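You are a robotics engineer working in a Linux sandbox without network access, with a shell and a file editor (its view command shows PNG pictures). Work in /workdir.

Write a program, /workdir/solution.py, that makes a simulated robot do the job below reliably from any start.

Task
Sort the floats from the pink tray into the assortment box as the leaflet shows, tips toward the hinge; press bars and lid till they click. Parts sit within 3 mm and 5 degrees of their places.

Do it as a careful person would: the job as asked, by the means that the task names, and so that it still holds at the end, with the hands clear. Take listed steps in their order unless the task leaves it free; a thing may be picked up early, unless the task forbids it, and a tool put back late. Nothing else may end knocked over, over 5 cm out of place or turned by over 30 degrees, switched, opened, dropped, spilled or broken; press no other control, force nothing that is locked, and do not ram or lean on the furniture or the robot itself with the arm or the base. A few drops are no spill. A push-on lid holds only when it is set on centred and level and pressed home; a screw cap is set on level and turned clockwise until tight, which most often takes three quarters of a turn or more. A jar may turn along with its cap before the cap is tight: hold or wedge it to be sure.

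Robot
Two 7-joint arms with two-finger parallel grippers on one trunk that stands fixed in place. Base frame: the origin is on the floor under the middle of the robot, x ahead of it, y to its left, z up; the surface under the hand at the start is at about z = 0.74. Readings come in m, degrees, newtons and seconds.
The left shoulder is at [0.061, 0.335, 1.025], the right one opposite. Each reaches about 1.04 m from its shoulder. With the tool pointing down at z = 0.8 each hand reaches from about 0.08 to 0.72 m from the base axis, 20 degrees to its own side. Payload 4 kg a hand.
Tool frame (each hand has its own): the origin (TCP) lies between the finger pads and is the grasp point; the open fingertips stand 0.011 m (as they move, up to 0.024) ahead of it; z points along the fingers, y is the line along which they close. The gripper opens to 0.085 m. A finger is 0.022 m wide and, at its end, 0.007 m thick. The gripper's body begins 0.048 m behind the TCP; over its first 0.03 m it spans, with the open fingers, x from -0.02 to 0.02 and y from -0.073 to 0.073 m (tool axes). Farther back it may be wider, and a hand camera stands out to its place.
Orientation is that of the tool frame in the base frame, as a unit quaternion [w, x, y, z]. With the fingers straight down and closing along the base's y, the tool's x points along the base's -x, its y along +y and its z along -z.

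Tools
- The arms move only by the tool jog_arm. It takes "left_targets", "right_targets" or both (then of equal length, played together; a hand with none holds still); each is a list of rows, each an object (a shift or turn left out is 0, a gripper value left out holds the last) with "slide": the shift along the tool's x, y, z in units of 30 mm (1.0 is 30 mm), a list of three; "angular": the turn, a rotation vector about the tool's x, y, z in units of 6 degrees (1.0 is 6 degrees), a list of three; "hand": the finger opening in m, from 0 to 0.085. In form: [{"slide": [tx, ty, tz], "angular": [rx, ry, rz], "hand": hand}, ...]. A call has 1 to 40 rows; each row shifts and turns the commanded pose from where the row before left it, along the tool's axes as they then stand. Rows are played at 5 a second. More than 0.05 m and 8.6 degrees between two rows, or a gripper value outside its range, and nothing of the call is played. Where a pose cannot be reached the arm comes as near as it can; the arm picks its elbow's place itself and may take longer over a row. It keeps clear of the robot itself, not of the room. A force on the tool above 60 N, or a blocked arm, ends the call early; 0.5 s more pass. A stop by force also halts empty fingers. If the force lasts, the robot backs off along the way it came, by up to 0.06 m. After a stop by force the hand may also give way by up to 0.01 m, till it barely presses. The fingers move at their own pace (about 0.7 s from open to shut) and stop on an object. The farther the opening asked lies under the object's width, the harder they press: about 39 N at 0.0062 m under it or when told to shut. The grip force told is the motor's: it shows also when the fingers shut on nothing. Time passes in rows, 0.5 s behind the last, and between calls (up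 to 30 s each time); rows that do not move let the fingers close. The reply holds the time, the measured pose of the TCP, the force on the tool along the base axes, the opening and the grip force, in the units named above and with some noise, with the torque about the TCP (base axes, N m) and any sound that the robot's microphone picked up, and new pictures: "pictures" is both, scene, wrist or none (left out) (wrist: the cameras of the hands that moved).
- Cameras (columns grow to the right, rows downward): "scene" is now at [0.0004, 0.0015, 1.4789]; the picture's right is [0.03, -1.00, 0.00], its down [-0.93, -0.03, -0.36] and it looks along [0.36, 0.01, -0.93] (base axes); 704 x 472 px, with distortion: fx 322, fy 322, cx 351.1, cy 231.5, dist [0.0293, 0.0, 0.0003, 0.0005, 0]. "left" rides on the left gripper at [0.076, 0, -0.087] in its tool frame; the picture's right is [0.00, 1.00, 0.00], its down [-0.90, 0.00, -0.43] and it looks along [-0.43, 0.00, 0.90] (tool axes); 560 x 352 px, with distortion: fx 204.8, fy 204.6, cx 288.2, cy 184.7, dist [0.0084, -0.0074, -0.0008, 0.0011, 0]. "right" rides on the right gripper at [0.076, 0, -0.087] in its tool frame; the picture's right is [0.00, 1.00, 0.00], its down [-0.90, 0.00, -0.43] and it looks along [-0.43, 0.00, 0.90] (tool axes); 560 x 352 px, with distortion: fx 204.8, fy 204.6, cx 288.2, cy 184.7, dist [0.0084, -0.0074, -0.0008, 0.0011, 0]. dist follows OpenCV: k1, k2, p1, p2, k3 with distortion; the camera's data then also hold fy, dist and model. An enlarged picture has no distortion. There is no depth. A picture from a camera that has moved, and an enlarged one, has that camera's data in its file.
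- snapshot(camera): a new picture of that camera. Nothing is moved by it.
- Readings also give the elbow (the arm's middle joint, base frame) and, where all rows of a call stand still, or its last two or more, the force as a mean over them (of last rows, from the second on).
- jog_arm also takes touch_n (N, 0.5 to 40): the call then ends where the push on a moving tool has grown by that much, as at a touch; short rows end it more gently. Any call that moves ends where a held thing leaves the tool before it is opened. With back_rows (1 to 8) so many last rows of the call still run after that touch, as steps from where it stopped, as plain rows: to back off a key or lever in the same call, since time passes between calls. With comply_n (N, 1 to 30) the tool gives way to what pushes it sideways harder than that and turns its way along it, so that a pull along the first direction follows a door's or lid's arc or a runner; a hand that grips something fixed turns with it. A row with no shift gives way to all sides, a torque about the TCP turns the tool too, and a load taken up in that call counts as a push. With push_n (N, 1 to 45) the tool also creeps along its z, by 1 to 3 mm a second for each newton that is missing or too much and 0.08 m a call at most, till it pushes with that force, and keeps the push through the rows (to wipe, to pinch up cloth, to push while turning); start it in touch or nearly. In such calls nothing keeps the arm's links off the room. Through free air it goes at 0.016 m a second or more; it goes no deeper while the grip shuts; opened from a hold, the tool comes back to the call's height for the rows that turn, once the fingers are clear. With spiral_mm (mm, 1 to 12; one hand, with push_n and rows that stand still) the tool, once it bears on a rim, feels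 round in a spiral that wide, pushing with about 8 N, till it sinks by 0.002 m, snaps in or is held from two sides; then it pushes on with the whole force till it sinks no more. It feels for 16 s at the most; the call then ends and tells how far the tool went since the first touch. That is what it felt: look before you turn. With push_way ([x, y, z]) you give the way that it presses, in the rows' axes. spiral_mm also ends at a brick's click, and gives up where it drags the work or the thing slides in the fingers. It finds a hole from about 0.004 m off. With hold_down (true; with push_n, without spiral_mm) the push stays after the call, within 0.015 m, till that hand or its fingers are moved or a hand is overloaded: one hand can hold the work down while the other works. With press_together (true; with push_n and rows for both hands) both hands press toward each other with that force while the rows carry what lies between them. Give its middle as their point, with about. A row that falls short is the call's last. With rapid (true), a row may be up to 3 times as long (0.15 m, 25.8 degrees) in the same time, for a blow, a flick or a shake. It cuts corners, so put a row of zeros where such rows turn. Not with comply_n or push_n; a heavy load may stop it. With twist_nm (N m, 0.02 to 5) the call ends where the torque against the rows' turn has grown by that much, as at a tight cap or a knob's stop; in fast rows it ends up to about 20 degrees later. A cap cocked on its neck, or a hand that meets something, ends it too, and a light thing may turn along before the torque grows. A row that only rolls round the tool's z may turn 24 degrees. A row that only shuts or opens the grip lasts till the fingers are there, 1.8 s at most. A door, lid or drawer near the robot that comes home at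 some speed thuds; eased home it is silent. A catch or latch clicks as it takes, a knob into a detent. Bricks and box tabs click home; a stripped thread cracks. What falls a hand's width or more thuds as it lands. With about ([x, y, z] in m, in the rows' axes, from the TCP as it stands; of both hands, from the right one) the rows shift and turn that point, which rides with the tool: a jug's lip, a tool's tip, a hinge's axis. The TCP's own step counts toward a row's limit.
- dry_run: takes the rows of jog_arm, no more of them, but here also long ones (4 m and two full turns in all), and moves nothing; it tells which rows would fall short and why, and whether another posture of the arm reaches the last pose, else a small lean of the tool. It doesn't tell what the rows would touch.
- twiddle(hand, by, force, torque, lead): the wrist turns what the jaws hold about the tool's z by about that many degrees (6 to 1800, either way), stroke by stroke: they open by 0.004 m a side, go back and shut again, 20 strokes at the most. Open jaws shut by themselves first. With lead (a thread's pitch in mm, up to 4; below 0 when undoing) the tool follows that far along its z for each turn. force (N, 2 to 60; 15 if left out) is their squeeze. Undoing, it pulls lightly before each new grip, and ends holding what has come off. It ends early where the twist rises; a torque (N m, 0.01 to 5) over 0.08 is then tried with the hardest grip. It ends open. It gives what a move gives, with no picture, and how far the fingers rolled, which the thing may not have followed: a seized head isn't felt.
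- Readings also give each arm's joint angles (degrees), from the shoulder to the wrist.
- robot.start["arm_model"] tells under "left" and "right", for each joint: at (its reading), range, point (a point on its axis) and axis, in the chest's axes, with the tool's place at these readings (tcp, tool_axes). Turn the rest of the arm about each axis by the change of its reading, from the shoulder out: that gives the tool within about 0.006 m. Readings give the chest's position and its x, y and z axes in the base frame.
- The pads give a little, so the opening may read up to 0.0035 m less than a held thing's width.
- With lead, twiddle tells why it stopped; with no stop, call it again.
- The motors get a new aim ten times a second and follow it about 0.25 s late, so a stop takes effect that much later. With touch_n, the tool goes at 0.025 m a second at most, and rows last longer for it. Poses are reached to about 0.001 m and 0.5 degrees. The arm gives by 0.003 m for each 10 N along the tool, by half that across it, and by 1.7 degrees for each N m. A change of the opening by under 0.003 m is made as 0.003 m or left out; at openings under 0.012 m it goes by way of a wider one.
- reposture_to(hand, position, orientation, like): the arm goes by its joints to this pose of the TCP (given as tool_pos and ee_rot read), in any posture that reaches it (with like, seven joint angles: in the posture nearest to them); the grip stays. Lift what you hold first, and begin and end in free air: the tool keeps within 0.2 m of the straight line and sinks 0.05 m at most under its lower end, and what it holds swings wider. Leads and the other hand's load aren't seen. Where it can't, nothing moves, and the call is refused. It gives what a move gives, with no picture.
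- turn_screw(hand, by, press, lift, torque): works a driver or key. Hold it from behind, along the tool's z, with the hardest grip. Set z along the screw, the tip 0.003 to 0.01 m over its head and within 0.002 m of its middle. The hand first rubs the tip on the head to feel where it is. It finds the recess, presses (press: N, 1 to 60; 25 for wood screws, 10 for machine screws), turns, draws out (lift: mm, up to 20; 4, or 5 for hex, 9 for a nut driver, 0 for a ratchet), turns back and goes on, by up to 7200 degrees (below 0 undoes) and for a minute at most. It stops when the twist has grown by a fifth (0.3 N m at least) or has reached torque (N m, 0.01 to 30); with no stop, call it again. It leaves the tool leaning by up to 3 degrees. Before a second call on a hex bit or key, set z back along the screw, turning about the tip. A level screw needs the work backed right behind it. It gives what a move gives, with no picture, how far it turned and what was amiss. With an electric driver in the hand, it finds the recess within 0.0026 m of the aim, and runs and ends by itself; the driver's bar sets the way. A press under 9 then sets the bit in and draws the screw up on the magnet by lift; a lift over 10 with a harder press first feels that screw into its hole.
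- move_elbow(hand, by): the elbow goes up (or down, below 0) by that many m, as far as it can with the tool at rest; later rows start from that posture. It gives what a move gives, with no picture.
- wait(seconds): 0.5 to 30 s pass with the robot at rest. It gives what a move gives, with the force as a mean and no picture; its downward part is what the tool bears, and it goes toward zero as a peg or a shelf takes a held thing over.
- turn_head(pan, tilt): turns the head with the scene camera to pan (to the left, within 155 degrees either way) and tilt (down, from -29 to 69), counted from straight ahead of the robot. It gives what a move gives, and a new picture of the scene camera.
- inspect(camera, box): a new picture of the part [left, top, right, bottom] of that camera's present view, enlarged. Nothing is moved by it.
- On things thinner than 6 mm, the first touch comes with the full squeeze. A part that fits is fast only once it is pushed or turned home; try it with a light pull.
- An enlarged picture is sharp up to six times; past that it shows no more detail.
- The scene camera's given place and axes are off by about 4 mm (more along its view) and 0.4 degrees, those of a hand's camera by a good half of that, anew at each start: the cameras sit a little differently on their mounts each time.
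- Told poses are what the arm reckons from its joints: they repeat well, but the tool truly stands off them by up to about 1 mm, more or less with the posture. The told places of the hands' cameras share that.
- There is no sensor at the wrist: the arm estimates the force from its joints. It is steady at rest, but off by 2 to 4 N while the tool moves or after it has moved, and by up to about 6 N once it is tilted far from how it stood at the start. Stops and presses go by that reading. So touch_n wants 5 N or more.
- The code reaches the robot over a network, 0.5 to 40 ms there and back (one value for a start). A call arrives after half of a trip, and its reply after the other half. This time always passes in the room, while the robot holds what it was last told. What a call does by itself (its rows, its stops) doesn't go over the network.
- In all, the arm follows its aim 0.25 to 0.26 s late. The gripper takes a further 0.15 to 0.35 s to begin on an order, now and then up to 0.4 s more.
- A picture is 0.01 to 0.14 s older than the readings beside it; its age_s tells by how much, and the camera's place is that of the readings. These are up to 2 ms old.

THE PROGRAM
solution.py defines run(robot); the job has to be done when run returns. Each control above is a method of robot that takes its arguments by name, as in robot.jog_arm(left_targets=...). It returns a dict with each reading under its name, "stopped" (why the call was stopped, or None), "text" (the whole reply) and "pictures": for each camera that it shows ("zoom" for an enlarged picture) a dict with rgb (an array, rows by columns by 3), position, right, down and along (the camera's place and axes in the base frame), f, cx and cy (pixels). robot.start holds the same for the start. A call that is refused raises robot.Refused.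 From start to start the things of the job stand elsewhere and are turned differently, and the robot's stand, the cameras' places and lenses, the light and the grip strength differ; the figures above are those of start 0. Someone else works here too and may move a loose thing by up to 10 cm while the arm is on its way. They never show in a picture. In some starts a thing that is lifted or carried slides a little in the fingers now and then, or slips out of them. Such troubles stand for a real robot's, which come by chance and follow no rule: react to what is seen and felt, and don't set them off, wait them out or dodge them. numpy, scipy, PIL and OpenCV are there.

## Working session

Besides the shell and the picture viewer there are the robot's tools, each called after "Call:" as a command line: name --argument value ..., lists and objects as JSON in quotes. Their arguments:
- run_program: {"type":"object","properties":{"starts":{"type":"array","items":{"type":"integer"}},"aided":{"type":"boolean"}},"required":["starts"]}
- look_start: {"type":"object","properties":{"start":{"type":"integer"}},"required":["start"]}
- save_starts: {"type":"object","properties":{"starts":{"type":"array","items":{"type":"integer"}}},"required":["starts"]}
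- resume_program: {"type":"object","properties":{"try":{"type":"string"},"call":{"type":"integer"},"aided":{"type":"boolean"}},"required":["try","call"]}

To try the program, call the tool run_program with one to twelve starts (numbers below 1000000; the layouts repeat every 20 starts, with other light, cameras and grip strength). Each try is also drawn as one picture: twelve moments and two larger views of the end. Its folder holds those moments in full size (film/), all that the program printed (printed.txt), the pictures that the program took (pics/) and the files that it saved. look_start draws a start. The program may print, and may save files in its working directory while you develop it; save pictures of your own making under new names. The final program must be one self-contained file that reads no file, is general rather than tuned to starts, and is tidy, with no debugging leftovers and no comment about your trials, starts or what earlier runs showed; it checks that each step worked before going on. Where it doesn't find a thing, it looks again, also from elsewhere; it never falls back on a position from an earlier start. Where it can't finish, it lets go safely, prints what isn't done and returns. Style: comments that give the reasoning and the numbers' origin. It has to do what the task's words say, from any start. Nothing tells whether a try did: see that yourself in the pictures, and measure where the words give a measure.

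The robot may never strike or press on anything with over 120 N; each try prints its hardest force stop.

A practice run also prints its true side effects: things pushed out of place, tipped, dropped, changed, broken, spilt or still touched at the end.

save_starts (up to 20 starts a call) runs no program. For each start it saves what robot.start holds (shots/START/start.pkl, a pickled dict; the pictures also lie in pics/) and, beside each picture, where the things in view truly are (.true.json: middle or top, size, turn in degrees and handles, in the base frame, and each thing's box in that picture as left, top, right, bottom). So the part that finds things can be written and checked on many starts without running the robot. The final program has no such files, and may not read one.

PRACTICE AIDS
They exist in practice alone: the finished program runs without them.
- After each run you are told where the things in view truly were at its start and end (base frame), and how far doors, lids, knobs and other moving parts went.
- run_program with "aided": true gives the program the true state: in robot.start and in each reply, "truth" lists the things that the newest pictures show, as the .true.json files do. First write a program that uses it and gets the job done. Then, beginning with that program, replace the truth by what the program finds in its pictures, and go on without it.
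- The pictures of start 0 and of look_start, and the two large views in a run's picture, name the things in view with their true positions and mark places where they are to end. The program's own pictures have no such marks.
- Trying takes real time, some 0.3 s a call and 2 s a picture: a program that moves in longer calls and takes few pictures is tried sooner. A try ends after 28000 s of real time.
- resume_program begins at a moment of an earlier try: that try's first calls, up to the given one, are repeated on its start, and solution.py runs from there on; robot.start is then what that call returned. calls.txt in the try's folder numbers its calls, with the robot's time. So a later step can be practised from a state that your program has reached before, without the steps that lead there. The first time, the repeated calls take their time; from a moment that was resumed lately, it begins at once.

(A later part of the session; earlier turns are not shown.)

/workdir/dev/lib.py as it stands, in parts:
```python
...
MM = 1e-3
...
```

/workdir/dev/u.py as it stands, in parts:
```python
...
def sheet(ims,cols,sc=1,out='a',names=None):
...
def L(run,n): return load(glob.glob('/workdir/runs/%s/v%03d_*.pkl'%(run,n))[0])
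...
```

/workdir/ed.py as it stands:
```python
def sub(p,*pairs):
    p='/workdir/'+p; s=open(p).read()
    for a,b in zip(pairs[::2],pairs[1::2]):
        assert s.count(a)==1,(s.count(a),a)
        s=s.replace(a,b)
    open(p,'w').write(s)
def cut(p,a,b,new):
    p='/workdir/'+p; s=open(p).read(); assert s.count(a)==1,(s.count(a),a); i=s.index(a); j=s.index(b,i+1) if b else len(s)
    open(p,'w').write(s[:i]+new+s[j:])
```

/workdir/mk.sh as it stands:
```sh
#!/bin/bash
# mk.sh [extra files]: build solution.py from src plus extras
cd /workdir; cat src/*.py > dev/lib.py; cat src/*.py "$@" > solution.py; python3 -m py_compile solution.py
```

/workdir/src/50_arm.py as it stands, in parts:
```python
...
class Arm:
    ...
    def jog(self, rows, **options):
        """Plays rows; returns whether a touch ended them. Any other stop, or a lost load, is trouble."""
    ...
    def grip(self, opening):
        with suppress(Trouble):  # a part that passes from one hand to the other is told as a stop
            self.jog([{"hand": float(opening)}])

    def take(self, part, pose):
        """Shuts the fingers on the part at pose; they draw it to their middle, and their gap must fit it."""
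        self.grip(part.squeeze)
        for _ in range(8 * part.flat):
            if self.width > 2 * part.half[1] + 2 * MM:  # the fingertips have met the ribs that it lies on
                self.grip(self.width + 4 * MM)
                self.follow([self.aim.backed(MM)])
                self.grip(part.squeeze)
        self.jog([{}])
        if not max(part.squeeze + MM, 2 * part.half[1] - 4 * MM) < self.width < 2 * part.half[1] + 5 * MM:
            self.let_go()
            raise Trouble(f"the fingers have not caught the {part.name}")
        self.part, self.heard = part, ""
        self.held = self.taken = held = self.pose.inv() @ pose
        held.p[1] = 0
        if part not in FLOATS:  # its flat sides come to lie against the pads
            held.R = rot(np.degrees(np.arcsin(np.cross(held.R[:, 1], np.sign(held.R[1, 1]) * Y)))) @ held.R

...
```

```bash
cd /workdir; cat src/60_job.py | head -400
```

```text
# ---------------------------------------------------------------- getting about and looking

class Worker:
    """Both arms and the head: moves that keep clear of the bench, and the looks that fill it in."""

    def __init__(self, robot):
        self.robot, self.bench = robot, Bench()
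        self.arms = self.left, self.right = Arm(robot, "left"), Arm(robot, "right")
        self.arm = self.right  # the one at work; the other is parked
        self.skew = np.zeros(3)  # from where the scene camera shows things to where the hands find them
        self.gains = np.ones(3)  # the scene camera's white balance

    def other(self, arm):
        return self.right if arm is self.left else self.left

    def arm_for(self, part, point):
        """Floats are the left arm's and blocks the right one's, unless they lie beyond the box."""
        divide = self.bench.box.p[1] + (-0.13 if part in FLOATS else 0.13)
        return self.left if point[1] > divide else self.right

    def travel(self, arm, goal, opening=None):
        """Draws back along the fingers, crosses at the lowest clear height and goes in along the fingers."""
        arm.straighten()
        width = max(arm.width, opening or 0)
        load = corners(0.011, width / 2, [0.024])
        if arm.part:
            load = np.r_[load, arm.held(corners(*arm.part.half[:2], (-arm.part.half[2], arm.part.half[2])))]
        points = self.bench.obstacles()
        points = np.r_[points, points[points[:, 2] > TABLE + 0.09] + 0.02 * Z]  # lid and tub are crossed at speed
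        lowest = TABLE + 0.05 + load[:, 2].max() if self.bench.box else TABLE + 0.25
        end = None
        for height in np.linspace(lowest, TABLE + 0.25, 10):
            start, above = arm.raised(arm.aim, height), arm.raised(goal, height)
            end = above if end is None or arm.reaches(above) else end
            spin = arm.spin_to(start, end)
            near = points[points[:, 2] > height - 0.08]
            if all(min(clearance(pose, width, near, load)) > 8 * MM for pose in arm.line(start, end, 0.015, spin)):
                break
        # Only the planned way is known to be clear, so an arm that falls short must not take a short cut.
        if norm(start.p - arm.aim.p) > 2 * MM:
            arm.follow(arm.line(arm.aim, start, 0.03))
            arm.settle(start, 6 * MM)
        # The doubled row keeps the lagging arm from cutting the corner.
        arm.follow(arm.line(arm.aim, end, spin=spin) + [end] + arm.line(end, goal, 0.025), opening)
        if norm(arm.pose.p - goal.p) > 0.02:
            arm.settle(end, 6 * MM)
        arm.settle(goal)
        if opening is not None and abs(arm.width - opening) > 1.5 * MM:
            arm.grip(opening)

    def park(self, arm):
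        if norm(arm.pose.p - arm.parking.p) > 0.01:
            self.travel(arm, arm.parking)

    def go(self, arm, goal, opening=None):
        self.park(self.other(arm))
        self.arm = arm
        self.travel(arm, goal, opening)

    def peer(self, arm, target, half, height):
        """A view of the patch round target, by the hand from about that height; target's x is the camera's side."""
        points = self.bench.obstacles()
        for rise, lean, turn in product((0, 0.05, 0.1), (0, -20, 20), (0, 180, 90, -90)):
            # The picture ends 15 degrees ahead of the camera, and the fingers begin 29 degrees behind it.
            front, rear = np.tan(np.radians([15, 29])) * (height + rise - MOUNT.p[2]) - half[turn % 180 > 0]
            ahead = max(-front, rear) - MOUNT.p[0]
            pose = level(target.p, target.yaw + turn).turned(lean * Y) @ Pose((ahead, 0, height + rise), DOWN)
            sight = np.linspace((pose @ MOUNT).p, target.p, 30)[:-5, None]
            hidden = any(norm(tall - sight).min() < 0.02 for tall in self.bench.tall) and not rise
            if not hidden and min(clearance(pose, arm.width, points)) > 0.012 and arm.reaches(pose):
                self.go(arm, pose)
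                return arm.look(target(corners(*half)))
        raise Trouble(f"no hand can look at {target.p.round(2)}")

    def calibrate(self, arm):
        """Measures the camera's mount at the parking place, turning the hand till the background suits."""
        results = []
        for turn in (0, 40, 80, 120):
            self.travel(arm, arm.parking.turned(-arm.sign * turn * Z), WIDE)
            results.append(arm.calibrate())
            if results[-1][0] > 0.95:
                break
        share, mount = max(results, key=lambda result: result[0])
        if share > 0.75:
            arm.mount = mount

    def overviews(self):
        """Views of the whole table, each with the patch it shows: three by the head, then by the hands."""
        for arm in self.arms:
            self.park(arm)
        scene, views = View(self.robot.turn_head(pan=0, tilt=60)["pictures"]["scene"]), []
        for y in (0.04, 0.38, -0.3):
            centre, half = np.array([0.49, y, TABLE]), (0.3, 0.29)
            window = scene.window(centre + corners(*half), scene.pose)
            view = View(self.robot.inspect(camera="scene", box=window)["pictures"]["zoom"], self.gains)
            view.pose = view.pose.moved(self.skew)
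            views.append((view, centre, half))
        self.bench.board = find_board(*views[-1]) or self.bench.board
        yield views
        for y, x in product((0.04, 0.26, 0.48, -0.18, -0.4), (0.38, 0.6)):
            centre, half = np.array([x, y, TABLE]), (0.19, 0.19)
            yield [(self.peer(self.left if y > 0 else self.right, Pose(centre), half, 0.3), centre, half)]

    def find_box(self):
        """Finds the box, and with it the tray, the board, the tub and the loose dividers and bars."""
        bench = self.bench
        for views in self.overviews():
            boxes = [fit_box(patch[0], rough) for patch in views for rough in spot_box(*patch)]
            if boxes and best(boxes).score > 1.5:
                break
        else:
            raise Trouble("the box is nowhere to be seen")
        rough = best(boxes).pose
        bench.note_box(rough)
        if len(views) > 1 and views[0][0].shows(rough(FLOOR_GRID)).all():
            self.gains *= views[0][0].balance(rough(FLOOR_GRID), FLOOR_TINT)
        self.view_box(self.right, search=False)
        shift = bench.box.p - rough.p
        self.skew = self.skew + shift
        for view, centre, half in views:
            view.pose = view.pose.moved(shift)
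            bench.tray = find_tray(view, centre, half) or bench.tray
            bench.note(find_blocks(view, centre, half), centre, 0)
        bench.board = find_board(*views[-1])
        # The tub stands behind the parts on the right; the box and the floor are pale too, so they are left out.
        bench.tall = find_tall(views[-1][0], bench.box.at_height(TABLE).p + (0.25, -0.36, 0), (0.2, 0.2))

    def view_box(self, arm, x=0, search=True):
        """Measures the box from over its front half at x, where neither fingers nor dividers hide anything."""
        bench = self.bench
        for height in (0.13, 0.25):
            self.go(arm, bench.box @ level((x, 0.05, height + 0.1 * (arm.part in (LONG, SHORT))), -90) @ Pose(R=DOWN))
            view = arm.look(bench.box(corners(height, 0.75 * height)))
            found = fit_box(view, bench.box)
            if found.score < 1.5:
                roughs = spot_box(view, bench.box.at_height(TABLE).p, (0.25, 0.25))
                found = best([found] + [fit_box(view, rough) for rough in roughs])
            # One label confirms that it stands where it stood; a new place takes two.
            if found.score > (0.7 if norm(found.pose.p - bench.box.p) < 8 * MM else 1.5):
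                bench.note_box(found.pose)
                arm.gains *= view.balance(bench.box(FLOOR_GRID), FLOOR_TINT)
                return view
        if not search:
            raise Trouble("the box is not where it seemed to be")
        self.find_box()
        return self.view_box(arm, x, search=False)

    def view_tray(self):
        """Measures the tray from its side away from the box, looking under the lid; returns the floats seen."""
        bench, overviews = self.bench, self.overviews()
        for _ in range(14):
            if bench.tray:
                centre, half = bench.tray.at_height(TABLE).p, (0.17, 0.17)
                view = self.peer(self.left, level(centre, 90), half, 0.27)
                bench.tray = find_tray(view, centre, (0.3, 0.3))
                if bench.tray and norm((bench.tray.p - centre)[:2]) < 0.025:
                    return bench.note(find_floats(view, centre, half), centre, 0.16)
            else:
                bench.tray = next(filter(None, (find_tray(*patch) for patch in next(overviews, []))), None)
        raise Trouble("the tray is nowhere to be seen")


# ---------------------------------------------------------------- the job

# Offsets in the box's frame that are tried in turn where a part catches; the notches have 1 mm of play.
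OFFSETS = [rot(turn * Z) @ (-size * MM * Y)
           for size, first in ((0.7, 0), (1, 45), (1.4, 0)) for turn in range(first, 360, 90)]


class Job(Worker):
    """The leaflet's steps, each with its check and another attempt if that fails."""

    def __init__(self, robot):
        super().__init__(robot)
        self.tries = Counter()
        self.tray_home, self.lid_swung = None, False

    def work(self):
        for arm in self.arms:
            self.persist(self.calibrate, arm)
        self.persist(self.find_box)
        self.persist(self.view_box, self.left)  # for its camera's white balance
        while self.bench.lid_open:
            while self.bench.todo:
                self.persist(self.install, self.bench.todo[0])
            self.persist(self.close_lid)
        self.persist(self.return_tray)

    def persist(self, step, *arguments):
        """Repeats a step until it works; each step has so many attempts over the whole job."""
        while self.tries[step, arguments] < 15:
            self.tries[step, arguments] += 1
            try:
                return step(*arguments)
            except (Trouble, self.robot.Refused, ValueError) as trouble:  # the last from a degenerate fit
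                print(f"Trying again: {trouble}.")
        raise Trouble("a step keeps failing")

    def retire(self, arm):
        if arm.part:
            self.put_back(arm)
        self.park(arm)

    def finish(self):
        """Puts back whatever is still held, clears the hands and tells what isn't done."""
        for arm in (self.arm, self.other(self.arm)):
            try:
                self.persist(self.retire, arm)
            except Trouble as trouble:
                print(f"The {arm.side} hand could not be cleared: {trouble}.")
        left = [place.part.name for place in self.bench.todo] + ["lid"] * self.bench.lid_open
        print("Not done: " + ", ".join(left) if left else "The box is filled and shut.")

    # ---- the tray

    def clear_tray(self):
        """Draws the tray out from under or beside the open lid until the hand has room over every float.

        Returns whether it had to.
        """
        bench = self.bench
        for draws in range(3):
            floats = [thing for thing in self.view_tray() if within(bench.tray, TRAY_HALF, thing.pose.p)]
            self.tray_home = self.tray_home or bench.tray
            away = bench.tray.R[:, 1] * np.sign(bench.tray.R[:, 1] @ (bench.tray.p - bench.box.p))
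            hands, lid = [thing.pose @ grasps(thing.part)[0].tool for thing in floats], bench.box(LID_POINTS)
            # Beyond 0.17 m from its first place the tray would overhang the table's edge.
            room, shift = 0.15 - (bench.tray.p - self.tray_home.p) @ away, 0
            while shift < room and any(min(clearance(hand.moved(shift * away), 0.03, lid)) < 0 for hand in hands):
                shift += 0.01
            if shift == 0:
                break
            self.draw_tray((shift + 0.02) * away)
        return draws > 0

    def draw_tray(self, shift):
        """Draws the tray sideways with the spread fingers just inside its leading wall."""
        bench, opening = self.bench, 0.075
        ahead = level(bench.tray.p, heading(shift)).at_height(TRAY_FLOOR + 3 * MM)
        points = bench.obstacles()
        spots = [pointing_at(ahead @ level((0.107, y, 0), turn), opening)
                 for y in (0, 0.012, -0.012, 0.024, -0.024) for turn in (0, 180)]
        tool = max(spots, key=lambda spot: min(4 * MM, *clearance(spot, opening, points)))
        self.go(self.left, tool.backed(HOVER), opening)
        self.left.feel(tool, 3 * MM)
        if self.left.pose.p[2] < tool.p[2] + 4 * MM:
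            self.left.feel(self.left.aim.moved(shift), 2 * MM, 15)  # slowly, or the floats would roll
            bench.tray = bench.tray.moved((self.left.pose.p - tool.p) * (1, 1, 0))
        self.left.move(self.left.aim.moved(0.05 * Z - 4 * MM * unit(shift)), 0.01)

    def return_tray(self):
        """Draws the tray back to its first place, or as near as it goes without touching the box."""
        bench = self.bench
        if norm(bench.tray.p - self.tray_home.p) < 0.015:
            return
        for _ in range(3):
            self.view_tray()
            axis = bench.tray.R[:, 1]
            shift = axis * ((self.tray_home.p - bench.tray.p) @ axis)
            rim = bench.box(wall(corners(*BOX_HALF), [0]))
            while norm(shift) > 0.01 and any(within(bench.tray.moved(shift), TRAY_HALF + 0.012, p) for p in rim):
                shift -= 4 * MM * unit(shift)
            if norm(shift) < 0.015:
                return
            self.draw_tray(shift)
        raise Trouble("the tray is not back in its place")

    # ---- fetching a part

    def searches(self, part):
        """Ever wider looks for a part; after each the bench knows more."""
        bench = self.bench
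        yield
        if part in FLOATS:
            self.clear_tray()
            yield
        for views in self.overviews():
            for view, centre, half in views:
                bench.note((find_floats if part in FLOATS else find_blocks)(view, centre, half), centre, 0)
            yield

    def locate(self, place):
        """A loose part for this place as seen from near by: the arm over it, the sighting and the view."""
        bench, part, doubts = self.bench, place.part, self.bench.doubted

        def effort(thing):
            """Strays in the box come first, since they are in the way; then the easiest to take."""
            if within(bench.box, BOX_HALF, thing.pose.p):
                return doubts(thing), 0, norm(thing.pose.p - bench.box(place.pose.p))
            grasp = bench.plan_grasp(self.arm_for(part, thing.pose.p), thing)
            return doubts(thing), 1, (grasp.cost if grasp else 99) - 10 * thing.score

        # The more often a sighting has come to nothing, the wider the look before it is tried again.
        for stage, _ in enumerate(self.searches(part)):
            while known := [thing for thing in bench.loose if thing.part.name == part.name and doubts(thing) <= stage]:
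                rough = min(known, key=effort)
                bench.loose.remove(rough)
                arm, length = self.arm_for(part, rough.pose.p), part.half[0] + 0.04
                # From its side its height and slope show; first from the side that turns the wrist less.
                outward = heading(rough.pose.p - arm.pivots[0])
                across = outward + wrap(rough.pose.yaw + 90 - outward, 180) + 180 * doubts(rough)
                view = self.peer(arm, level(rough.pose.p, across), (0.045, length), 0.13)
                centre, half = rough.pose.at_height(TABLE).p, (length + 0.03,) * 2
                seen = bench.note((find_floats if part in FLOATS else find_blocks)(view, centre, half), centre, 0.025)
                if seen := [thing for thing in seen if thing.part.name == part.name]:
                    return arm, min(seen, key=lambda thing: norm(thing.pose.p - centre)), view
                bench.doubts.append(rough.pose.p)
        bench.misses[part.name] += 1
        raise Trouble(f"no loose {part.name} is to be seen")

    def pick(self, place):
        """Grips a loose part for this place where it lies; returns the arm, the sighting, its view and the grasp."""
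        bench = self.bench
        arm, thing, far = self.locate(place)
        part, grasp = thing.part, bench.plan_grasp(arm, thing)
        bench.doubts.append(thing.pose.p)
        # A flat part that escaped the fingers twice may lie beside something low that is not on record.
        if grasp is None or part.flat and bench.doubted(thing) % 3 == 0:
            self.make_room(arm, thing)
            raise Trouble(f"there was no room to take the {part.name}")
        self.go(arm, (thing.pose @ grasp.tool).backed(HOVER), grasp.opening)
        bench.loose.remove(thing)
        # A second look tells that it is still there and, together with the first, how high it lies.
        near = arm.look(thing.pose(corners(part.half[0] + 0.012, 0.025, (-part.half[2], part.half[2]))))
        pose = part.fit([far, near], thing.pose, (2, 2, 5 if part in FLOATS else 2, 0.2, 3, 3)).pose
        if part in FLOATS:
            resting = part.lying(pose, bench.ground(pose.p))
            if abs(resting.p[2] - pose.p[2]) < 3.5 * MM:
                pose = resting
        thing = part.fit([near], pose, (0.5, 1, 0, 0, 0, 1))
        if thing.score < 0.85 * bench.sure(part) or not bench.is_loose(thing):
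            raise Trouble(f"the {part.name} is no longer where it was")
        if part in FLOATS or abs(thing.pose.R[2, 1]) < 0.1:
            thing = thing._replace(pose=thing.pose.unrolled())
        tool = (thing.pose @ grasp.tool).backed(-7 * MM * part.flat)
        if bench.cradle_of(thing):
            # Fingertips that end at its widest line stay off its neighbours and off the cradle's ribs.
            tool = tool.backed(part.bite - part.radius)
            arm.grip(2 * (part.radius + SNUG))
        if arm.feel(tool, 3 * MM) or not grasp.firm:
            # A fingertip that stands on something beside the part may get past closer in,
            # and leaning pads that shut in one go would flick the part away.
            arm.follow([arm.aim.backed(2 * MM)])
            arm.grip(2 * (part.half[1] + SNUG))
            if part.flat:
                arm.trim(tool)
            if arm.feel(tool, 1.5 * MM) and not part.flat:
                arm.follow([arm.aim.backed(0.5 * MM)])
        try:
            arm.take(part, part.top_left([far, near], thing.pose) if part.flat else thing.pose)
        except Trouble:
            bench.snags.append(tool(fingertip(0) * Z))
            bench.loose.append(thing)
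            raise
        bench.doubts.pop()
        return arm, thing, far, grasp

    def make_room(self, arm, thing):
        """Frees a hemmed-in part by moving the tray, the board or the part itself."""
        bench, rolls = self.bench, thing.part in FLOATS
        if rolls and bench.ground(thing.pose.p) == TRAY_FLOOR and self.clear_tray():
            return
        if plan := bench.plan_widening(arm, thing):
            self.drag(arm, *plan, push_n=10)
            bench.note_board(plan[1])
        elif plan := bench.plan_drag(arm, thing):
            tool, shift = plan
            if rolls:
                # It follows at half speed, and must not roll out from under the fingertips (22 by 14 mm).
                shift = (0.02 if abs(tool.R[:, 0] @ unit(shift)) > 0.7 else 0.012) * (unit(shift) + 0.1 * Z)
            self.drag(arm, tool, shift, **({} if rolls else {"push_n": 6, "comply_n": 15}))
            bench.note([thing._replace(pose=thing.pose.moved(shift))], thing.pose.p, 0.01)

    def drag(self, arm, tool, shift, **pressing):
        """Draws a thing along with the shut fingertips, which cling to it better than what it lies on."""
        self.go(arm, tool.backed(HOVER), 0)
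        if arm.feel(tool.backed(-5 * MM)) and arm.pose.p[2] < tool.p[2] + 6 * MM:
            arm.follow(arm.line(arm.aim, arm.aim.moved(shift), 4 * MM), **pressing)
            arm.rebase()
        arm.move(arm.aim.backed(HOVER), 8 * MM)

    def put_back(self, arm, topple=False):
        """Lays the held part down in the open, where it can be taken well."""
        spot = self.bench.plan_rest(arm, topple)
        tool = spot @ arm.taken.inv()
        self.go(arm, tool.moved(HOVER * Z))
        self.feel_down(arm, tool)
        self.bench.loose.append(Thing(arm.part, spot, 1))
        arm.let_go()

    def hand_over(self, giver):
        """Rights a fallen part: the hands lean toward each other, and the other one takes it by its top."""
        bench, taker, fallen = self.bench, self.other(giver), giver.part
        part = next(block for block in (LONG, SHORT, BAR) if block.fallen is fallen)
        self.measure_load(giver)
        held = giver.held.turned(-90 * X)
        grasp = max(grasps(part)[:2], key=lambda grasp: norm((held @ grasp.tool).p))
        # The part's top faces the taker's side, 45 degrees up, and the giver's fingers are square to it.
```

```bash
cd /workdir/dev; cat u.py; ls ../runs/066_start268/ | head -60
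```

```text
import sys;sys.tracebacklimit=-3 if 0 else 3
import sys,pickle,glob,re,time
sys.path.insert(0,'/workdir/dev')
from lib import *
np.set_printoptions(suppress=True,precision=2,linewidth=170)
def load(f):
    d=pickle.load(open(f,'rb')); v=View.__new__(View)
    if 'png' in d: d['rgb']=cv2.imdecode(d.pop('png'),1)
    v.rgb=d.pop('rgb').astype(np.float32); v.told=Pose(*d.pop('told')); v.pose=Pose(*d.pop('pose')); v.size=np.array(v.rgb.shape[1::-1])
    for k,x in d.items(): setattr(v,k,Pose(*x[1:]) if isinstance(x,tuple) and len(x)==3 and isinstance(x[0],str) and x[0]=='P' else x)
    if '/007_' in f:
        v.centre=v.centre-0.5
        if hasattr(v,'tool'):
            v.mount=Pose(np.array([75.75,0,-87])*MM,rot([-19.99,-19.99,88.36])); v.tool=Pose(v.tool.p,v.told.R@v.mount.R.T); v.told=v.pose=v.tool@v.mount
    if re.search(r'/0(09|10|11|12)_',f) and hasattr(v,'tool') and v.pose.p[2]<1.3: v.pose=v.pose@Pose(np.array([0,.38,-1.93])*MM)
    return v
def num(f): return int(re.search(r'start(\d+)',f).group(1))
def files(p): return sorted(glob.glob('/workdir/runs/'+p),key=lambda f:(num(f),f))
def sheet(ims,cols,sc=1,out='a',names=None):
    ims=[np.clip(i,0,255).astype(np.uint8) for i in ims]; ims=[np.dstack([i]*3) if i.ndim==2 else i for i in ims]
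    h=max(i.shape[0] for i in ims);w=max(i.shape[1] for i in ims);o=[]
    for n,i in enumerate(ims):
        c=np.zeros((h,w,3),np.uint8);c[:i.shape[0],:i.shape[1]]=i
        c=cv2.resize(c,None,fx=sc,fy=sc,interpolation=cv2.INTER_CUBIC if sc>1 else cv2.INTER_AREA)
        if names: cv2.putText(c,str(names[n]),(3,13),0,0.5,(0,255,255),1)
        o.append(c)
    while len(o)%cols:o.append(o[0]*0)
    cv2.imwrite('/workdir/pics/%s.png'%out,np.vstack([np.hstack(o[r:r+cols]) for r in range(0,len(o),cols)])[...,::-1])
def draw(im,v,pts,col=(0,255,0),closed=True,dots=False):
    q=np.round(np.clip(v.project(pts),-5000,5000)*16).astype(np.int32)
    if dots:
        for a in q: cv2.circle(im,tuple(int(k) for k in a),12,col,-1,cv2.LINE_AA,4)
    else: cv2.polylines(im,[q],closed,col,1,cv2.LINE_AA,4)
def big(v,s):
    import copy; w=copy.copy(v); w.focal=v.focal*s; w.centre=(v.centre+.5)*s-.5
    return cv2.resize(v.rgb.astype(np.uint8),None,fx=s,fy=s,interpolation=cv2.INTER_CUBIC),w
def L(run,n): return load(glob.glob('/workdir/runs/%s/v%03d_*.pkl'%(run,n))[0])
def P(p): return '(%s|%s)'%(' '.join('%.1f'%v for v in p.p/MM),' '.join('%.1f'%v for v in rotvec(p.R)))
def show(v,things,s=1.5):
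    im,w=big(v,s)
    for (part,pose,*_),col in zip(things,[(0,255,0),(255,255,0),(0,255,255)]*20):
        if isinstance(part,Block):
            draw(im,w,pose(part.silhouette(pose.inv()(v.pose.p)).points),col,dots=True)
        else:
            p,n,sg=part.skin(pose.inv()(v.pose.p)); draw(im,w,pose(p[sg==-1]),col,dots=True)
    return im
def pic(run,n):
    import json; f='/workdir/runs/%s/pics/%03d_zoom'%(run,n); d=json.load(open(f+'.json')); d['rgb']=cv2.imread(f+'.png')[...,::-1]
    v=View(d); v.tool=v.pose@MOUNT.inv(); return v
calls.txt
film
film.png
log.txt
pics
printed.txt
solution.py
v001_calibrate.pkl
v002_scene.pkl
v003_scene.pkl
v004_scene.pkl
v005_view_box.pkl
v006_view_box.pkl
v007_peer.pkl
v008_peer.pkl
v009_peer.pkl
v010_peer.pkl
v011_peer.pkl
v012_peer.pkl
v013_peer.pkl
v014_pick.pkl
v015_peer.pkl
v016_peer.pkl
v017_pick.pkl
v018_peer.pkl
v019_peer.pkl
v020_peer.pkl
v021_pick.pkl
v022_peer.pkl
v023_peer.pkl
v024_pick.pkl
v025_peer.pkl
v026_pick.pkl
v027_peer.pkl
v028_pick.pkl
v029_peer.pkl
v030_peer.pkl
v031_peer.pkl
v032_peer.pkl
v033_pick.pkl
v034_peer.pkl
v035_peer.pkl
v036_pick.pkl
v037_peer.pkl
v038_pick.pkl
v039_peer.pkl
v040_peer.pkl
v041_pick.pkl
v042_peer.pkl
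v043_pick.pkl
v044_peer.pkl
v045_pick.pkl
v046_peer.pkl
v047_pick.pkl
v048_peer.pkl
```

```bash
cd /workdir/dev; python3 -c "
from u import *
r='066_start268'
ims=[cv2.resize(L(r,n).rgb,(520,330)) for n in (13,18,20,23,24,15)]
sheet(ims,3,1,names=[13,18,20,23,24,15])"
```

```text
(no output)
```

View /workdir/pics/a.png

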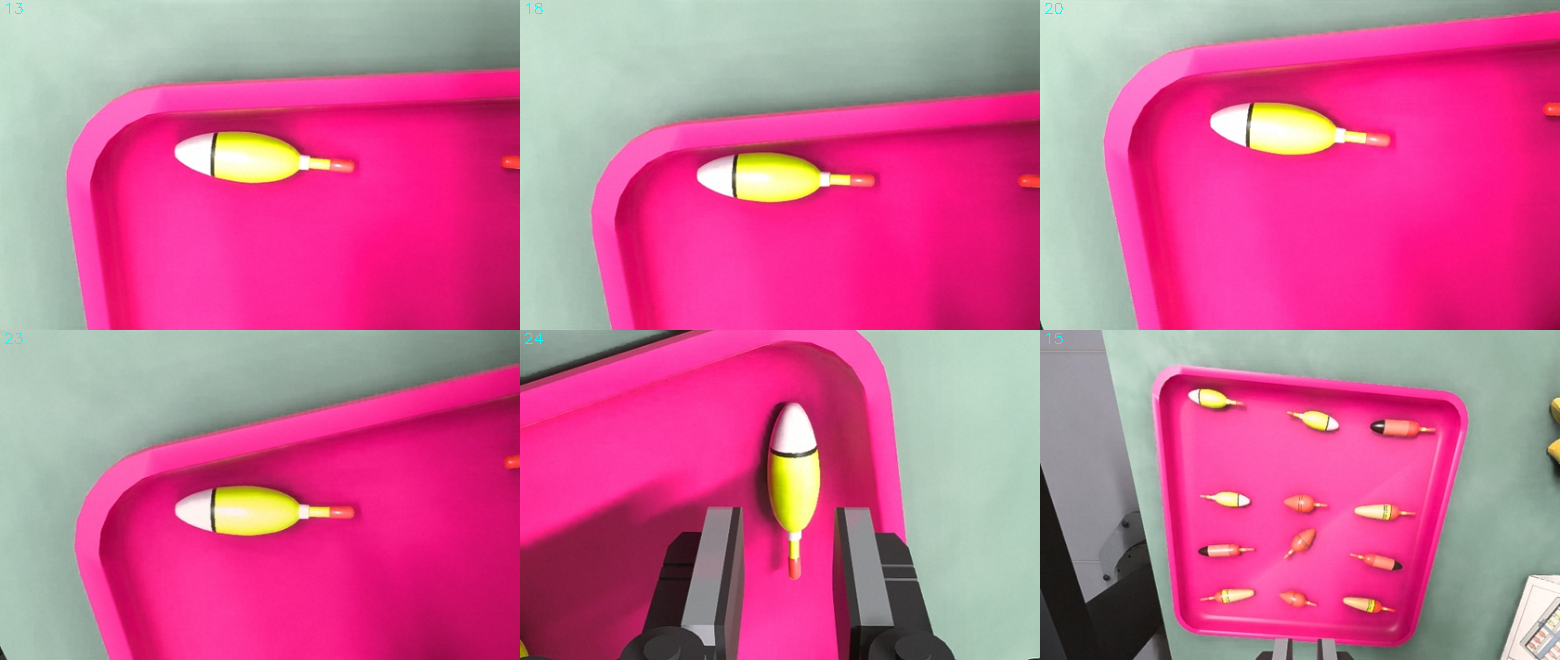

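```bash
cd /workdir; for s in 261 276 268 269; do grep -v "^Trying" runs/066_start$s/printed.txt | cut -c1-250; done; grep -h "  grasp" runs/066_start*/log.txt | cut -c1-100 | head -70
```

```text
pushed l(-89,116,-4) l(-1,117,176) p(86,103,-1)
    lime float ['loose', '12.4']
    lime float ['e was no room to tak', 'loose', '13.7']
    pink float ['firm', '12.4']
after l(-89,80,0) l(-1,80,180) p(86,82,-1)
pushed w(-84,-115,-175) o(-2,-114,-12) w(86,-116,-4)
    wooden float ['loose', '14.5']
    wooden float ['e was no room to tak', 'loose', '14.5']
    orange float ['fingers have not cau', 'e was no room to tak', 'firm', '17.2']
after w(-83,-80,180) o(-3,-81,1) w(86,-82,-2)
pushed l(-92,117,-4) l(1,89,172) p(88,88,-5)
    lime float ['fingers have not cau', 'e was no room to tak', 'loose', '13.1']
after l(-88,80,4) l(1,89,172) p(88,88,-5)
pushed w(-81,-115,-174) o(-2,-105,-10) w(86,-110,-9)
    wooden float ['left arm was stopped', 'e was no room to tak', 'loose', '13.6']
    wooden float ['wooden float has sli', 'wooden float has sli', 'fingers have not cau', 'firm', '14.7']
    orange float ['fingers have not cau', 'e was no room to tak', 'loose', '16.1']
after w(-81,-80,177) o(-3,-80,-1) w(90,-68,1)
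pushed l(-90,118,-4) l(1,105,172) p(90,104,0)
    lime float ['e was no room to tak', 'lime float has slipp', 'fingers have not cau', 'e was no room to tak', 'left arm was stopped', 'left arm was stopped', 'left arm was stopped', 'left arm was stopped']
    lime float ['firm', '13.5']
    pink float ['firm', '12.5']
after l(2,81,179) p(88,81,-2)
pushed w(-85,-116,-176) o(-1,-114,-11) w(86,-116,-5)
    wooden float ['left arm was stopped', 'wooden float has sli', 'firm', '14.9']
    wooden float ['wooden float has sli', 'loose', '15.2']
    orange float ['fingers have not cau', 'fingers have not cau', 'firm', '17.2']
after w(-86,-80,178) o(-2,-81,1) w(87,-82,0)
pushed l(-87,118,-5) l(2,90,174) p(87,93,0)
    lime float ['e was no room to tak', 'loose', '12.8']
    pink float ['firm', '12.4']
after l(-88,82,2) l(1,89,174) p(87,82,-0)
pushed w(-86,-116,-175) o(0,-68,1) w(86,-116,-4)
    wooden float ['loose', '14.4']
    wooden float ['loose', '14.4']
after w(-84,-81,178) o(2,-68,0) w(89,-79,3)
  grasp ('(-6.0 -9.8 21.9|-1.3 -172.2 -36.6)', 16, False, np.float64(44.4))
  grasp None
  grasp ('(-6.0 9.8 21.9|1.3 -172.2 36.6)', 19, False, 28.8)
  grasp ('(-5.5 -0.0 20.5|0.0 180.0 0.0)', 15, True, 2.7)
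  grasp ('(-4.0 -9.5 21.4|-1.3 -172.2 -36.6)', 18, False, np.float64(47.4))
  grasp None
  grasp ('(2.5 9.5 21.4|1.3 -172.2 36.6)', 21, False, 28.8)
  grasp ('(-17.7 9.9 23.7|-10.1 155.9 -32.1)', 20, False, np.float64(44.8))
  grasp None
  grasp ('(-7.9 2.2 21.2|0.6 -172.8 9.1)', 20, True, np.float64(40.9))
  grasp None
  grasp ('(-6.0 -9.8 21.9|-1.3 -172.2 -36.6)', 16, False, np.float64(33.6))
  grasp ('(-0.5 -10.4 22.9|2.4 -160.7 -34.4)', 16, False, 33.7)
  grasp None
  grasp ('(-6.0 -9.8 21.9|-1.3 -172.2 -36.6)', 19, False, np.float64(43.8))
  grasp ('(-6.0 -9.8 21.9|-1.3 -172.2 -36.6)', 19, False, np.float64(58.8))
  grasp ('(-6.1 2.1 20.3|0.3 -175.8 9.2)', 16, True, np.float64(6.6))
  grasp ('(-5.5 -2.1 20.4|-0.0 -179.8 -9.4)', 18, True, np.float64(9.5))
  grasp ('(-1.0 -9.5 21.4|-1.3 -172.2 -36.6)', 18, False, np.float64(40.6))
  grasp ('(2.4 -0.0 20.5|-0.0 -176.0 -0.0)', 27, True, np.float64(0.0))
  grasp ('(-4.0 9.5 21.4|1.3 -172.2 36.6)', 18, False, np.float64(43.0))
  grasp ('(2.5 9.5 21.4|1.3 -172.2 36.6)', 21, False, np.float64(28.8))
  grasp ('(-7.9 2.2 21.2|0.6 -172.8 9.1)', 20, True, np.float64(14.8))
  grasp ('(-4.9 2.2 21.2|0.6 -172.8 9.1)', 20, True, np.float64(22.7))
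  grasp ('(-7.9 2.2 21.2|0.6 -172.8 9.1)', 20, True, np.float64(42.4))
  grasp None
  grasp ('(-6.0 -9.8 21.9|-1.3 -172.2 -36.6)', 19, False, 28.8)
  grasp ('(-5.5 -0.0 20.5|0.0 180.0 0.0)', 24, True, 0.0)
  grasp ('(-4.0 -9.5 21.4|-1.3 -172.2 -36.6)', 18, False, np.float64(39.4))
  grasp ('(-1.0 9.5 21.4|1.3 -172.2 36.6)', 18, False, np.float64(45.4))
  grasp ('(-6.0 -9.8 21.9|-1.3 -172.2 -36.6)', 16, False, np.float64(54.9))
  grasp None
  grasp ('(-6.0 -9.8 21.9|-1.3 -172.2 -36.6)', 19, False, np.float64(43.8))
  grasp ('(2.5 9.5 21.4|1.3 -172.2 36.6)', 18, False, np.float64(29.7))
  grasp None
  grasp ('(2.5 9.5 21.4|1.3 -172.2 36.6)', 21, False, np.float64(28.8))
  grasp ('(-1.0 -9.5 21.4|-1.3 -172.2 -36.6)', 18, False, np.float64(31.7))
  grasp ('(2.5 -9.5 21.4|-1.3 -172.2 -36.6)', 21, False, np.float64(28.8))
  grasp ('(2.4 -0.0 20.5|-0.0 -176.0 -0.0)', 18, True, np.float64(23.6))
  grasp ('(2.4 -2.1 20.3|-0.3 -175.8 -9.2)', 18, True, np.float64(39.6))
  grasp ('(-17.7 9.9 23.7|-10.1 155.9 -32.1)', 20, False, np.float64(59.1))
  grasp None
  grasp ('(-1.4 9.3 20.8|2.2 -169.4 36.0)', 20, False, np.float64(44.7))
```

```bash
cd /workdir; python3 - <<'E'
from ed import *
sub('src/50_arm.py','''        self.jog([{}])
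        if not max(part.squeeze + MM, 2 * part.half[1] - 4 * MM) < self.width < 2 * part.half[1] + 5 * MM:
''','''        with suppress(Trouble):
            self.jog([{}])
        fits = max(part.squeeze + MM, 2 * part.half[1] - 4 * MM) < self.width < 2 * part.half[1] + 5 * MM
        if self.reply["stopped"] or not fits:
''')
E
for s in 270 271 272 273 274 275 276 277 278; do echo == $s; cat runs/063_start$s/printed.txt | cut -c1-150; done; for s in 260 261 262 263 264 265 266 267 268 269; do echo == $s; grep Trying runs/062_start$s/printed.txt | cut -c1-150; done
```

```text
== 270
Trying again: the short divider has slipped from the fingers.
Trying again: the keeper bar does not go down into its place.
Trying again: the keeper bar does not go down into its place.
The box is filled and shut.
== 271
The box is filled and shut.
== 272
The box is filled and shut.
== 273
The box is filled and shut.
== 274
Trying again: the lime float does not go down into its place.
Trying again: the keeper bar has slipped from the fingers.
Trying again: the keeper bar is no longer where it was.
Trying again: the keeper bar has slipped from the fingers.
The box is filled and shut.
== 275
Trying again: the keeper bar has slipped from the fingers.
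Trying again: the keeper bar does not go down into its place.
Trying again: the fingers have not caught the keeper bar.
The box is filled and shut.
== 276
The box is filled and shut.
== 277
The box is filled and shut.
== 278
Trying again: the keeper bar is no longer where it was.
Trying again: the keeper bar has slipped from the fingers.
Trying again: the keeper bar does not go down into its place.
The box is filled and shut.
== 260
== 261
== 262
Trying again: the keeper bar is no longer where it was.
== 263
== 264
== 265
Trying again: the keeper bar is no longer where it was.
== 266
Trying again: the short divider has slipped from the fingers.
== 267
Trying again: the fingers have not caught the keeper bar.
Trying again: there was no room to take the keeper bar.
== 268
== 269
```

```bash
cd /workdir; grep -n "fits = " -B4 -A4 src/50_arm.py; ./mk.sh dev/hook.py; md5sum solution.py; head -5 runs/063_start270/calls.txt | cut -c1-250
```

```text
218-                self.follow([self.aim.backed(MM)])
219-                self.grip(part.squeeze)
220-        with suppress(Trouble):
221-            self.jog([{}])
222:        fits = max(part.squeeze + MM, 2 * part.half[1] - 4 * MM) < self.width < 2 * part.half[1] + 5 * MM
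223-        if self.reply["stopped"] or not fits:
224-            self.let_go()
225-            raise Trouble(f"the fingers have not caught the {part.name}")
226-        self.part, self.heard = part, ""
071dfa5f758e73aa8da225f87e2fa210  solution.py
1 2.5 s move_elbow
2 5.3 s jog_arm
3 5.3 s inspect
4 6.6 s move_elbow
5 9.6 s jog_arm
```

Call:
run_program --starts '[270,275,278,279,274]' --aided true

```text
start 270: the program ran to its end; ended at 1523 s after 823 calls; force stops 0; side effects: none; picture: runs/067_start270/film.png
truly, at the start (base frame, m): assortment box middle [0.456, 0.007, 0.757], turned -5.0 degrees; big wooden float middle [0.558, 0.181, 0.751], turned -9.0 degrees; big wooden float middle [0.562, 0.291, 0.751], turned 10.0 degrees; big wooden float middle [0.385, 0.187, 0.751], turned -171.0 degrees; big pink float middle [0.559, 0.236, 0.75], turned 168.0 degrees; big pink float middle [0.564, 0.346, 0.75], turned -9.0 degrees; big pink float middle [0.388, 0.243, 0.75], turned 5.0 degrees; big lime float middle [0.478, 0.349, 0.751], turned 175.0 degrees; big lime float middle [0.39, 0.297, 0.751], turned 176.0 degrees; big lime float middle [0.391, 0.353, 0.751], turned -18.0 degrees; big orange float middle [0.474, 0.294, 0.753], turned -5.0 degrees; big orange float middle [0.47, 0.185, 0.753], turned -15.0 degrees; big orange float middle [0.472, 0.239, 0.753], turned 12.0 degrees; long divider middle [0.472, -0.195, 0.761], turned 0.0 degrees; short divider middle [0.472, -0.235, 0.761], turned 0.0 degrees; keeper bar middle [0.462, -0.49, 0.746], turned 170.0 degrees
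truly, at the end (base frame, m): assortment box middle [0.463, 0.011, 0.757], turned -6.0 degrees; big wooden float middle [0.44, 0.053, 0.75], turned 84.0 degrees; big wooden float middle [0.378, 0.059, 0.75], turned 85.0 degrees; big wooden float middle [0.408, 0.055, 0.75], turned 84.0 degrees; big pink float middle [0.493, 0.046, 0.749], turned 84.0 degrees; big pink float middle [0.525, 0.042, 0.749], turned 85.0 degrees; big pink float middle [0.556, 0.039, 0.749], turned 84.0 degrees; big lime float middle [0.431, -0.03, 0.75], turned 83.0 degrees; big lime float middle [0.401, -0.026, 0.75], turned 84.0 degrees; big lime float middle [0.369, -0.022, 0.75], turned 83.0 degrees; big orange float middle [0.548, -0.04, 0.752], turned 83.0 degrees; big orange float middle [0.516, -0.036, 0.752], turned 86.0 degrees; big orange float middle [0.486, -0.033, 0.752], turned 82.0 degrees; long divider middle [0.462, 0.012, 0.756], turned 174.0 degrees; short divider middle [0.463, 0.012, 0.756], turned 84.0 degrees; keeper bar middle [0.527, 0.067, 0.763], turned 174.0 degrees
Trying again: the fingers have not caught the lime float.
Trying again: the fingers have not caught the lime float.
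Trying again: there was no room to take the lime float.
Trying again: there was no room to take the lime float.
Trying again: the keeper bar has slipped from the fingers.
The box is filled and shut.

start 275: the program ran to its end; ended at 1269 s after 751 calls; force stops 0; side effects: none; picture: runs/067_start275/film.png
truly, at the start (base frame, m): assortment box middle [0.536, -0.013, 0.757], turned -17.0 degrees; big wooden float middle [0.623, 0.182, 0.751], turned -7.0 degrees; big wooden float middle [0.623, 0.293, 0.751], turned 13.0 degrees; big wooden float middle [0.451, 0.182, 0.751], turned -169.0 degrees; big pink float middle [0.623, 0.238, 0.75], turned 170.0 degrees; big pink float middle [0.623, 0.347, 0.75], turned -7.0 degrees; big pink float middle [0.451, 0.238, 0.75], turned 7.0 degrees; big lime float middle [0.538, 0.347, 0.751], turned 177.0 degrees; big lime float middle [0.452, 0.292, 0.751], turned 178.0 degrees; big lime float middle [0.45, 0.348, 0.751], turned -16.0 degrees; big orange float middle [0.504, 0.286, 0.753], turned 85.0 degrees; big orange float middle [0.535, 0.183, 0.753], turned -13.0 degrees; big orange float middle [0.535, 0.237, 0.753], turned 14.0 degrees; long divider middle [0.522, -0.195, 0.761], turned 0.0 degrees; short divider middle [0.522, -0.235, 0.761], turned 0.0 degrees; keeper bar middle [0.528, -0.392, 0.75], turned -161.0 degrees
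truly, at the end (base frame, m): assortment box middle [0.539, -0.011, 0.757], turned -17.0 degrees; big wooden float middle [0.494, 0.044, 0.75], turned 72.0 degrees; big wooden float middle [0.464, 0.053, 0.75], turned 74.0 degrees; big wooden float middle [0.523, 0.033, 0.75], turned 74.0 degrees; big pink float middle [0.606, 0.008, 0.749], turned 74.0 degrees; big pink float middle [0.575, 0.017, 0.749], turned 73.0 degrees; big pink float middle [0.636, -0.002, 0.749], turned 72.0 degrees; big lime float middle [0.469, -0.037, 0.75], turned 72.0 degrees; big lime float middle [0.5, -0.046, 0.75], turned 72.0 degrees; big lime float middle [0.439, -0.028, 0.75], turned 71.0 degrees; big orange float middle [0.551, -0.059, 0.752], turned 73.0 degrees; big orange float middle [0.611, -0.078, 0.752], turned 73.0 degrees; big orange float middle [0.581, -0.069, 0.752], turned 74.0 degrees; long divider middle [0.538, -0.011, 0.756], turned -17.0 degrees; short divider middle [0.538, -0.011, 0.756], turned 73.0 degrees; keeper bar middle [0.613, 0.031, 0.763], turned -17.0 degrees
Trying again: the keeper bar is no longer where it was.
The box is filled and shut.

start 278: the program ran to its end; ended at 991 s after 594 calls; force stops 0; side effects: none; picture: runs/067_start278/film.png
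truly, at the start (base frame, m): assortment box middle [0.361, -0.006, 0.757], turned -89.0 degrees; big wooden float middle [0.523, 0.183, 0.751], turned -7.0 degrees; big wooden float middle [0.523, 0.293, 0.751], turned 13.0 degrees; big wooden float middle [0.35, 0.183, 0.751], turned -169.0 degrees; big pink float middle [0.523, 0.238, 0.75], turned 170.0 degrees; big pink float middle [0.523, 0.348, 0.75], turned -7.0 degrees; big pink float middle [0.351, 0.238, 0.75], turned 7.0 degrees; big lime float middle [0.438, 0.348, 0.751], turned 177.0 degrees; big lime float middle [0.352, 0.293, 0.751], turned 178.0 degrees; big lime float middle [0.35, 0.348, 0.751], turned -16.0 degrees; big orange float middle [0.435, 0.293, 0.753], turned -3.0 degrees; big orange float middle [0.435, 0.183, 0.753], turned -13.0 degrees; big orange float middle [0.453, 0.238, 0.753], turned 108.0 degrees; long divider middle [0.42, -0.191, 0.761], turned 1.0 degrees; short divider middle [0.42, -0.231, 0.761], turned 1.0 degrees; keeper bar middle [0.524, -0.431, 0.746], turned -154.0 degrees
truly, at the end (base frame, m): assortment box middle [0.363, -0.001, 0.757], turned -89.0 degrees; big wooden float middle [0.402, 0.027, 0.75], turned 1.0 degrees; big wooden float middle [0.4, 0.09, 0.75], turned 1.0 degrees; big wooden float middle [0.4, 0.058, 0.75], turned 2.0 degrees; big pink float middle [0.401, -0.026, 0.749], turned 1.0 degrees; big pink float middle [0.402, -0.09, 0.749], turned 0.0 degrees; big pink float middle [0.402, -0.059, 0.749], turned 2.0 degrees; big lime float middle [0.319, 0.056, 0.75], turned 2.0 degrees; big lime float middle [0.32, 0.025, 0.75], turned 2.0 degrees; big lime float middle [0.317, 0.088, 0.75], turned 2.0 degrees; big orange float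 middle [0.321, -0.059, 0.752], turned 0.0 degrees; big orange float middle [0.323, -0.09, 0.752], turned 1.0 degrees; big orange float middle [0.323, -0.028, 0.752], turned 0.0 degrees; long divider middle [0.364, 0.0, 0.756], turned -89.0 degrees; short divider middle [0.364, 0.0, 0.756], turned 1.0 degrees; keeper bar middle [0.427, -0.058, 0.763], turned -89.0 degrees
Trying again: the keeper bar has slipped from the fingers.
The box is filled and shut.

start 279: the program ran to its end; ended at 998 s after 581 calls; force stops 0; side effects: none; picture: runs/067_start279/film.png
truly, at the start (base frame, m): assortment box middle [0.468, 0.03, 0.757], turned 17.0 degrees; big wooden float middle [0.573, 0.233, 0.751], turned -7.0 degrees; big wooden float middle [0.573, 0.343, 0.751], turned 13.0 degrees; big wooden float middle [0.4, 0.233, 0.751], turned -169.0 degrees; big pink float middle [0.573, 0.288, 0.75], turned 170.0 degrees; big pink float middle [0.573, 0.398, 0.75], turned -7.0 degrees; big pink float middle [0.401, 0.288, 0.75], turned 7.0 degrees; big lime float middle [0.488, 0.398, 0.751], turned 177.0 degrees; big lime float middle [0.402, 0.343, 0.751], turned 178.0 degrees; big lime float middle [0.4, 0.398, 0.751], turned -16.0 degrees; big orange float middle [0.499, 0.342, 0.753], turned -122.0 degrees; big orange float middle [0.485, 0.233, 0.753], turned -13.0 degrees; big orange float middle [0.485, 0.287, 0.753], turned 14.0 degrees; long divider middle [0.477, -0.138, 0.761], turned -3.0 degrees; short divider middle [0.475, -0.178, 0.761], turned -3.0 degrees; keeper bar middle [0.41, -0.21, 0.754], turned -6.0 degrees
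truly, at the end (base frame, m): assortment box middle [0.476, 0.035, 0.757], turned 16.0 degrees; big wooden float middle [0.438, 0.065, 0.75], turned 106.0 degrees; big wooden float middle [0.378, 0.048, 0.75], turned 107.0 degrees; big wooden float middle [0.408, 0.056, 0.75], turned 107.0 degrees; big pink float middle [0.491, 0.079, 0.749], turned 108.0 degrees; big pink float middle [0.521, 0.088, 0.749], turned 106.0 degrees; big pink float middle [0.551, 0.096, 0.749], turned 106.0 degrees; big lime float middle [0.431, -0.021, 0.75], turned 106.0 degrees; big lime float middle [0.462, -0.014, 0.75], turned 105.0 degrees; big lime float middle [0.402, -0.033, 0.75], turned 109.0 degrees; big orange float middle [0.573, 0.02, 0.752], turned 107.0 degrees; big orange float middle [0.513, 0.002, 0.752], turned 109.0 degrees; big orange float middle [0.543, 0.011, 0.752], turned 105.0 degrees; long divider middle [0.476, 0.036, 0.756], turned -164.0 degrees; short divider middle [0.476, 0.037, 0.756], turned 106.0 degrees; keeper bar middle [0.539, 0.028, 0.763], turned 17.0 degrees
The box is filled and shut.

start 274: the program ran to its end; ended at 1074 s after 647 calls; force stops 0; side effects: none; picture: runs/067_start274/film.png
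truly, at the start (base frame, m): assortment box middle [0.331, 0.045, 0.757], turned -89.0 degrees; big wooden float middle [0.473, 0.232, 0.751], turned -7.0 degrees; big wooden float middle [0.473, 0.343, 0.751], turned 13.0 degrees; big wooden float middle [0.301, 0.232, 0.751], turned -169.0 degrees; big pink float middle [0.473, 0.288, 0.75], turned 170.0 degrees; big pink float middle [0.473, 0.397, 0.75], turned -7.0 degrees; big pink float middle [0.301, 0.288, 0.75], turned 7.0 degrees; big lime float middle [0.388, 0.397, 0.751], turned 177.0 degrees; big lime float middle [0.302, 0.342, 0.751], turned 178.0 degrees; big lime float middle [0.3, 0.398, 0.751], turned -16.0 degrees; big orange float middle [0.385, 0.343, 0.753], turned -3.0 degrees; big orange float middle [0.385, 0.233, 0.753], turned -13.0 degrees; big orange float middle [0.385, 0.287, 0.753], turned 14.0 degrees; long divider middle [0.372, -0.145, 0.761], turned 0.0 degrees; short divider middle [0.372, -0.185, 0.761], turned 0.0 degrees; keeper bar middle [0.261, -0.353, 0.746], turned 161.0 degrees
truly, at the end (base frame, m): assortment box middle [0.336, 0.045, 0.757], turned -89.0 degrees; big wooden float middle [0.374, 0.104, 0.75], turned 1.0 degrees; big wooden float middle [0.374, 0.136, 0.75], turned 1.0 degrees; big wooden float middle [0.375, 0.072, 0.75], turned 0.0 degrees; big pink float middle [0.374, 0.019, 0.749], turned 0.0 degrees; big pink float middle [0.374, -0.012, 0.749], turned 0.0 degrees; big pink float middle [0.375, -0.044, 0.749], turned 1.0 degrees; big lime float middle [0.291, 0.103, 0.75], turned 0.0 degrees; big lime float middle [0.29, 0.071, 0.75], turned 1.0 degrees; big lime float middle [0.291, 0.135, 0.75], turned 1.0 degrees; big orange float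 middle [0.294, 0.016, 0.752], turned -1.0 degrees; big orange float middle [0.293, -0.045, 0.752], turned 1.0 degrees; big orange float middle [0.293, -0.013, 0.752], turned 1.0 degrees; long divider middle [0.336, 0.045, 0.756], turned 91.0 degrees; short divider middle [0.337, 0.045, 0.756], turned 1.0 degrees; keeper bar middle [0.311, -0.014, 0.763], turned 91.0 degrees
The box is filled and shut.
```

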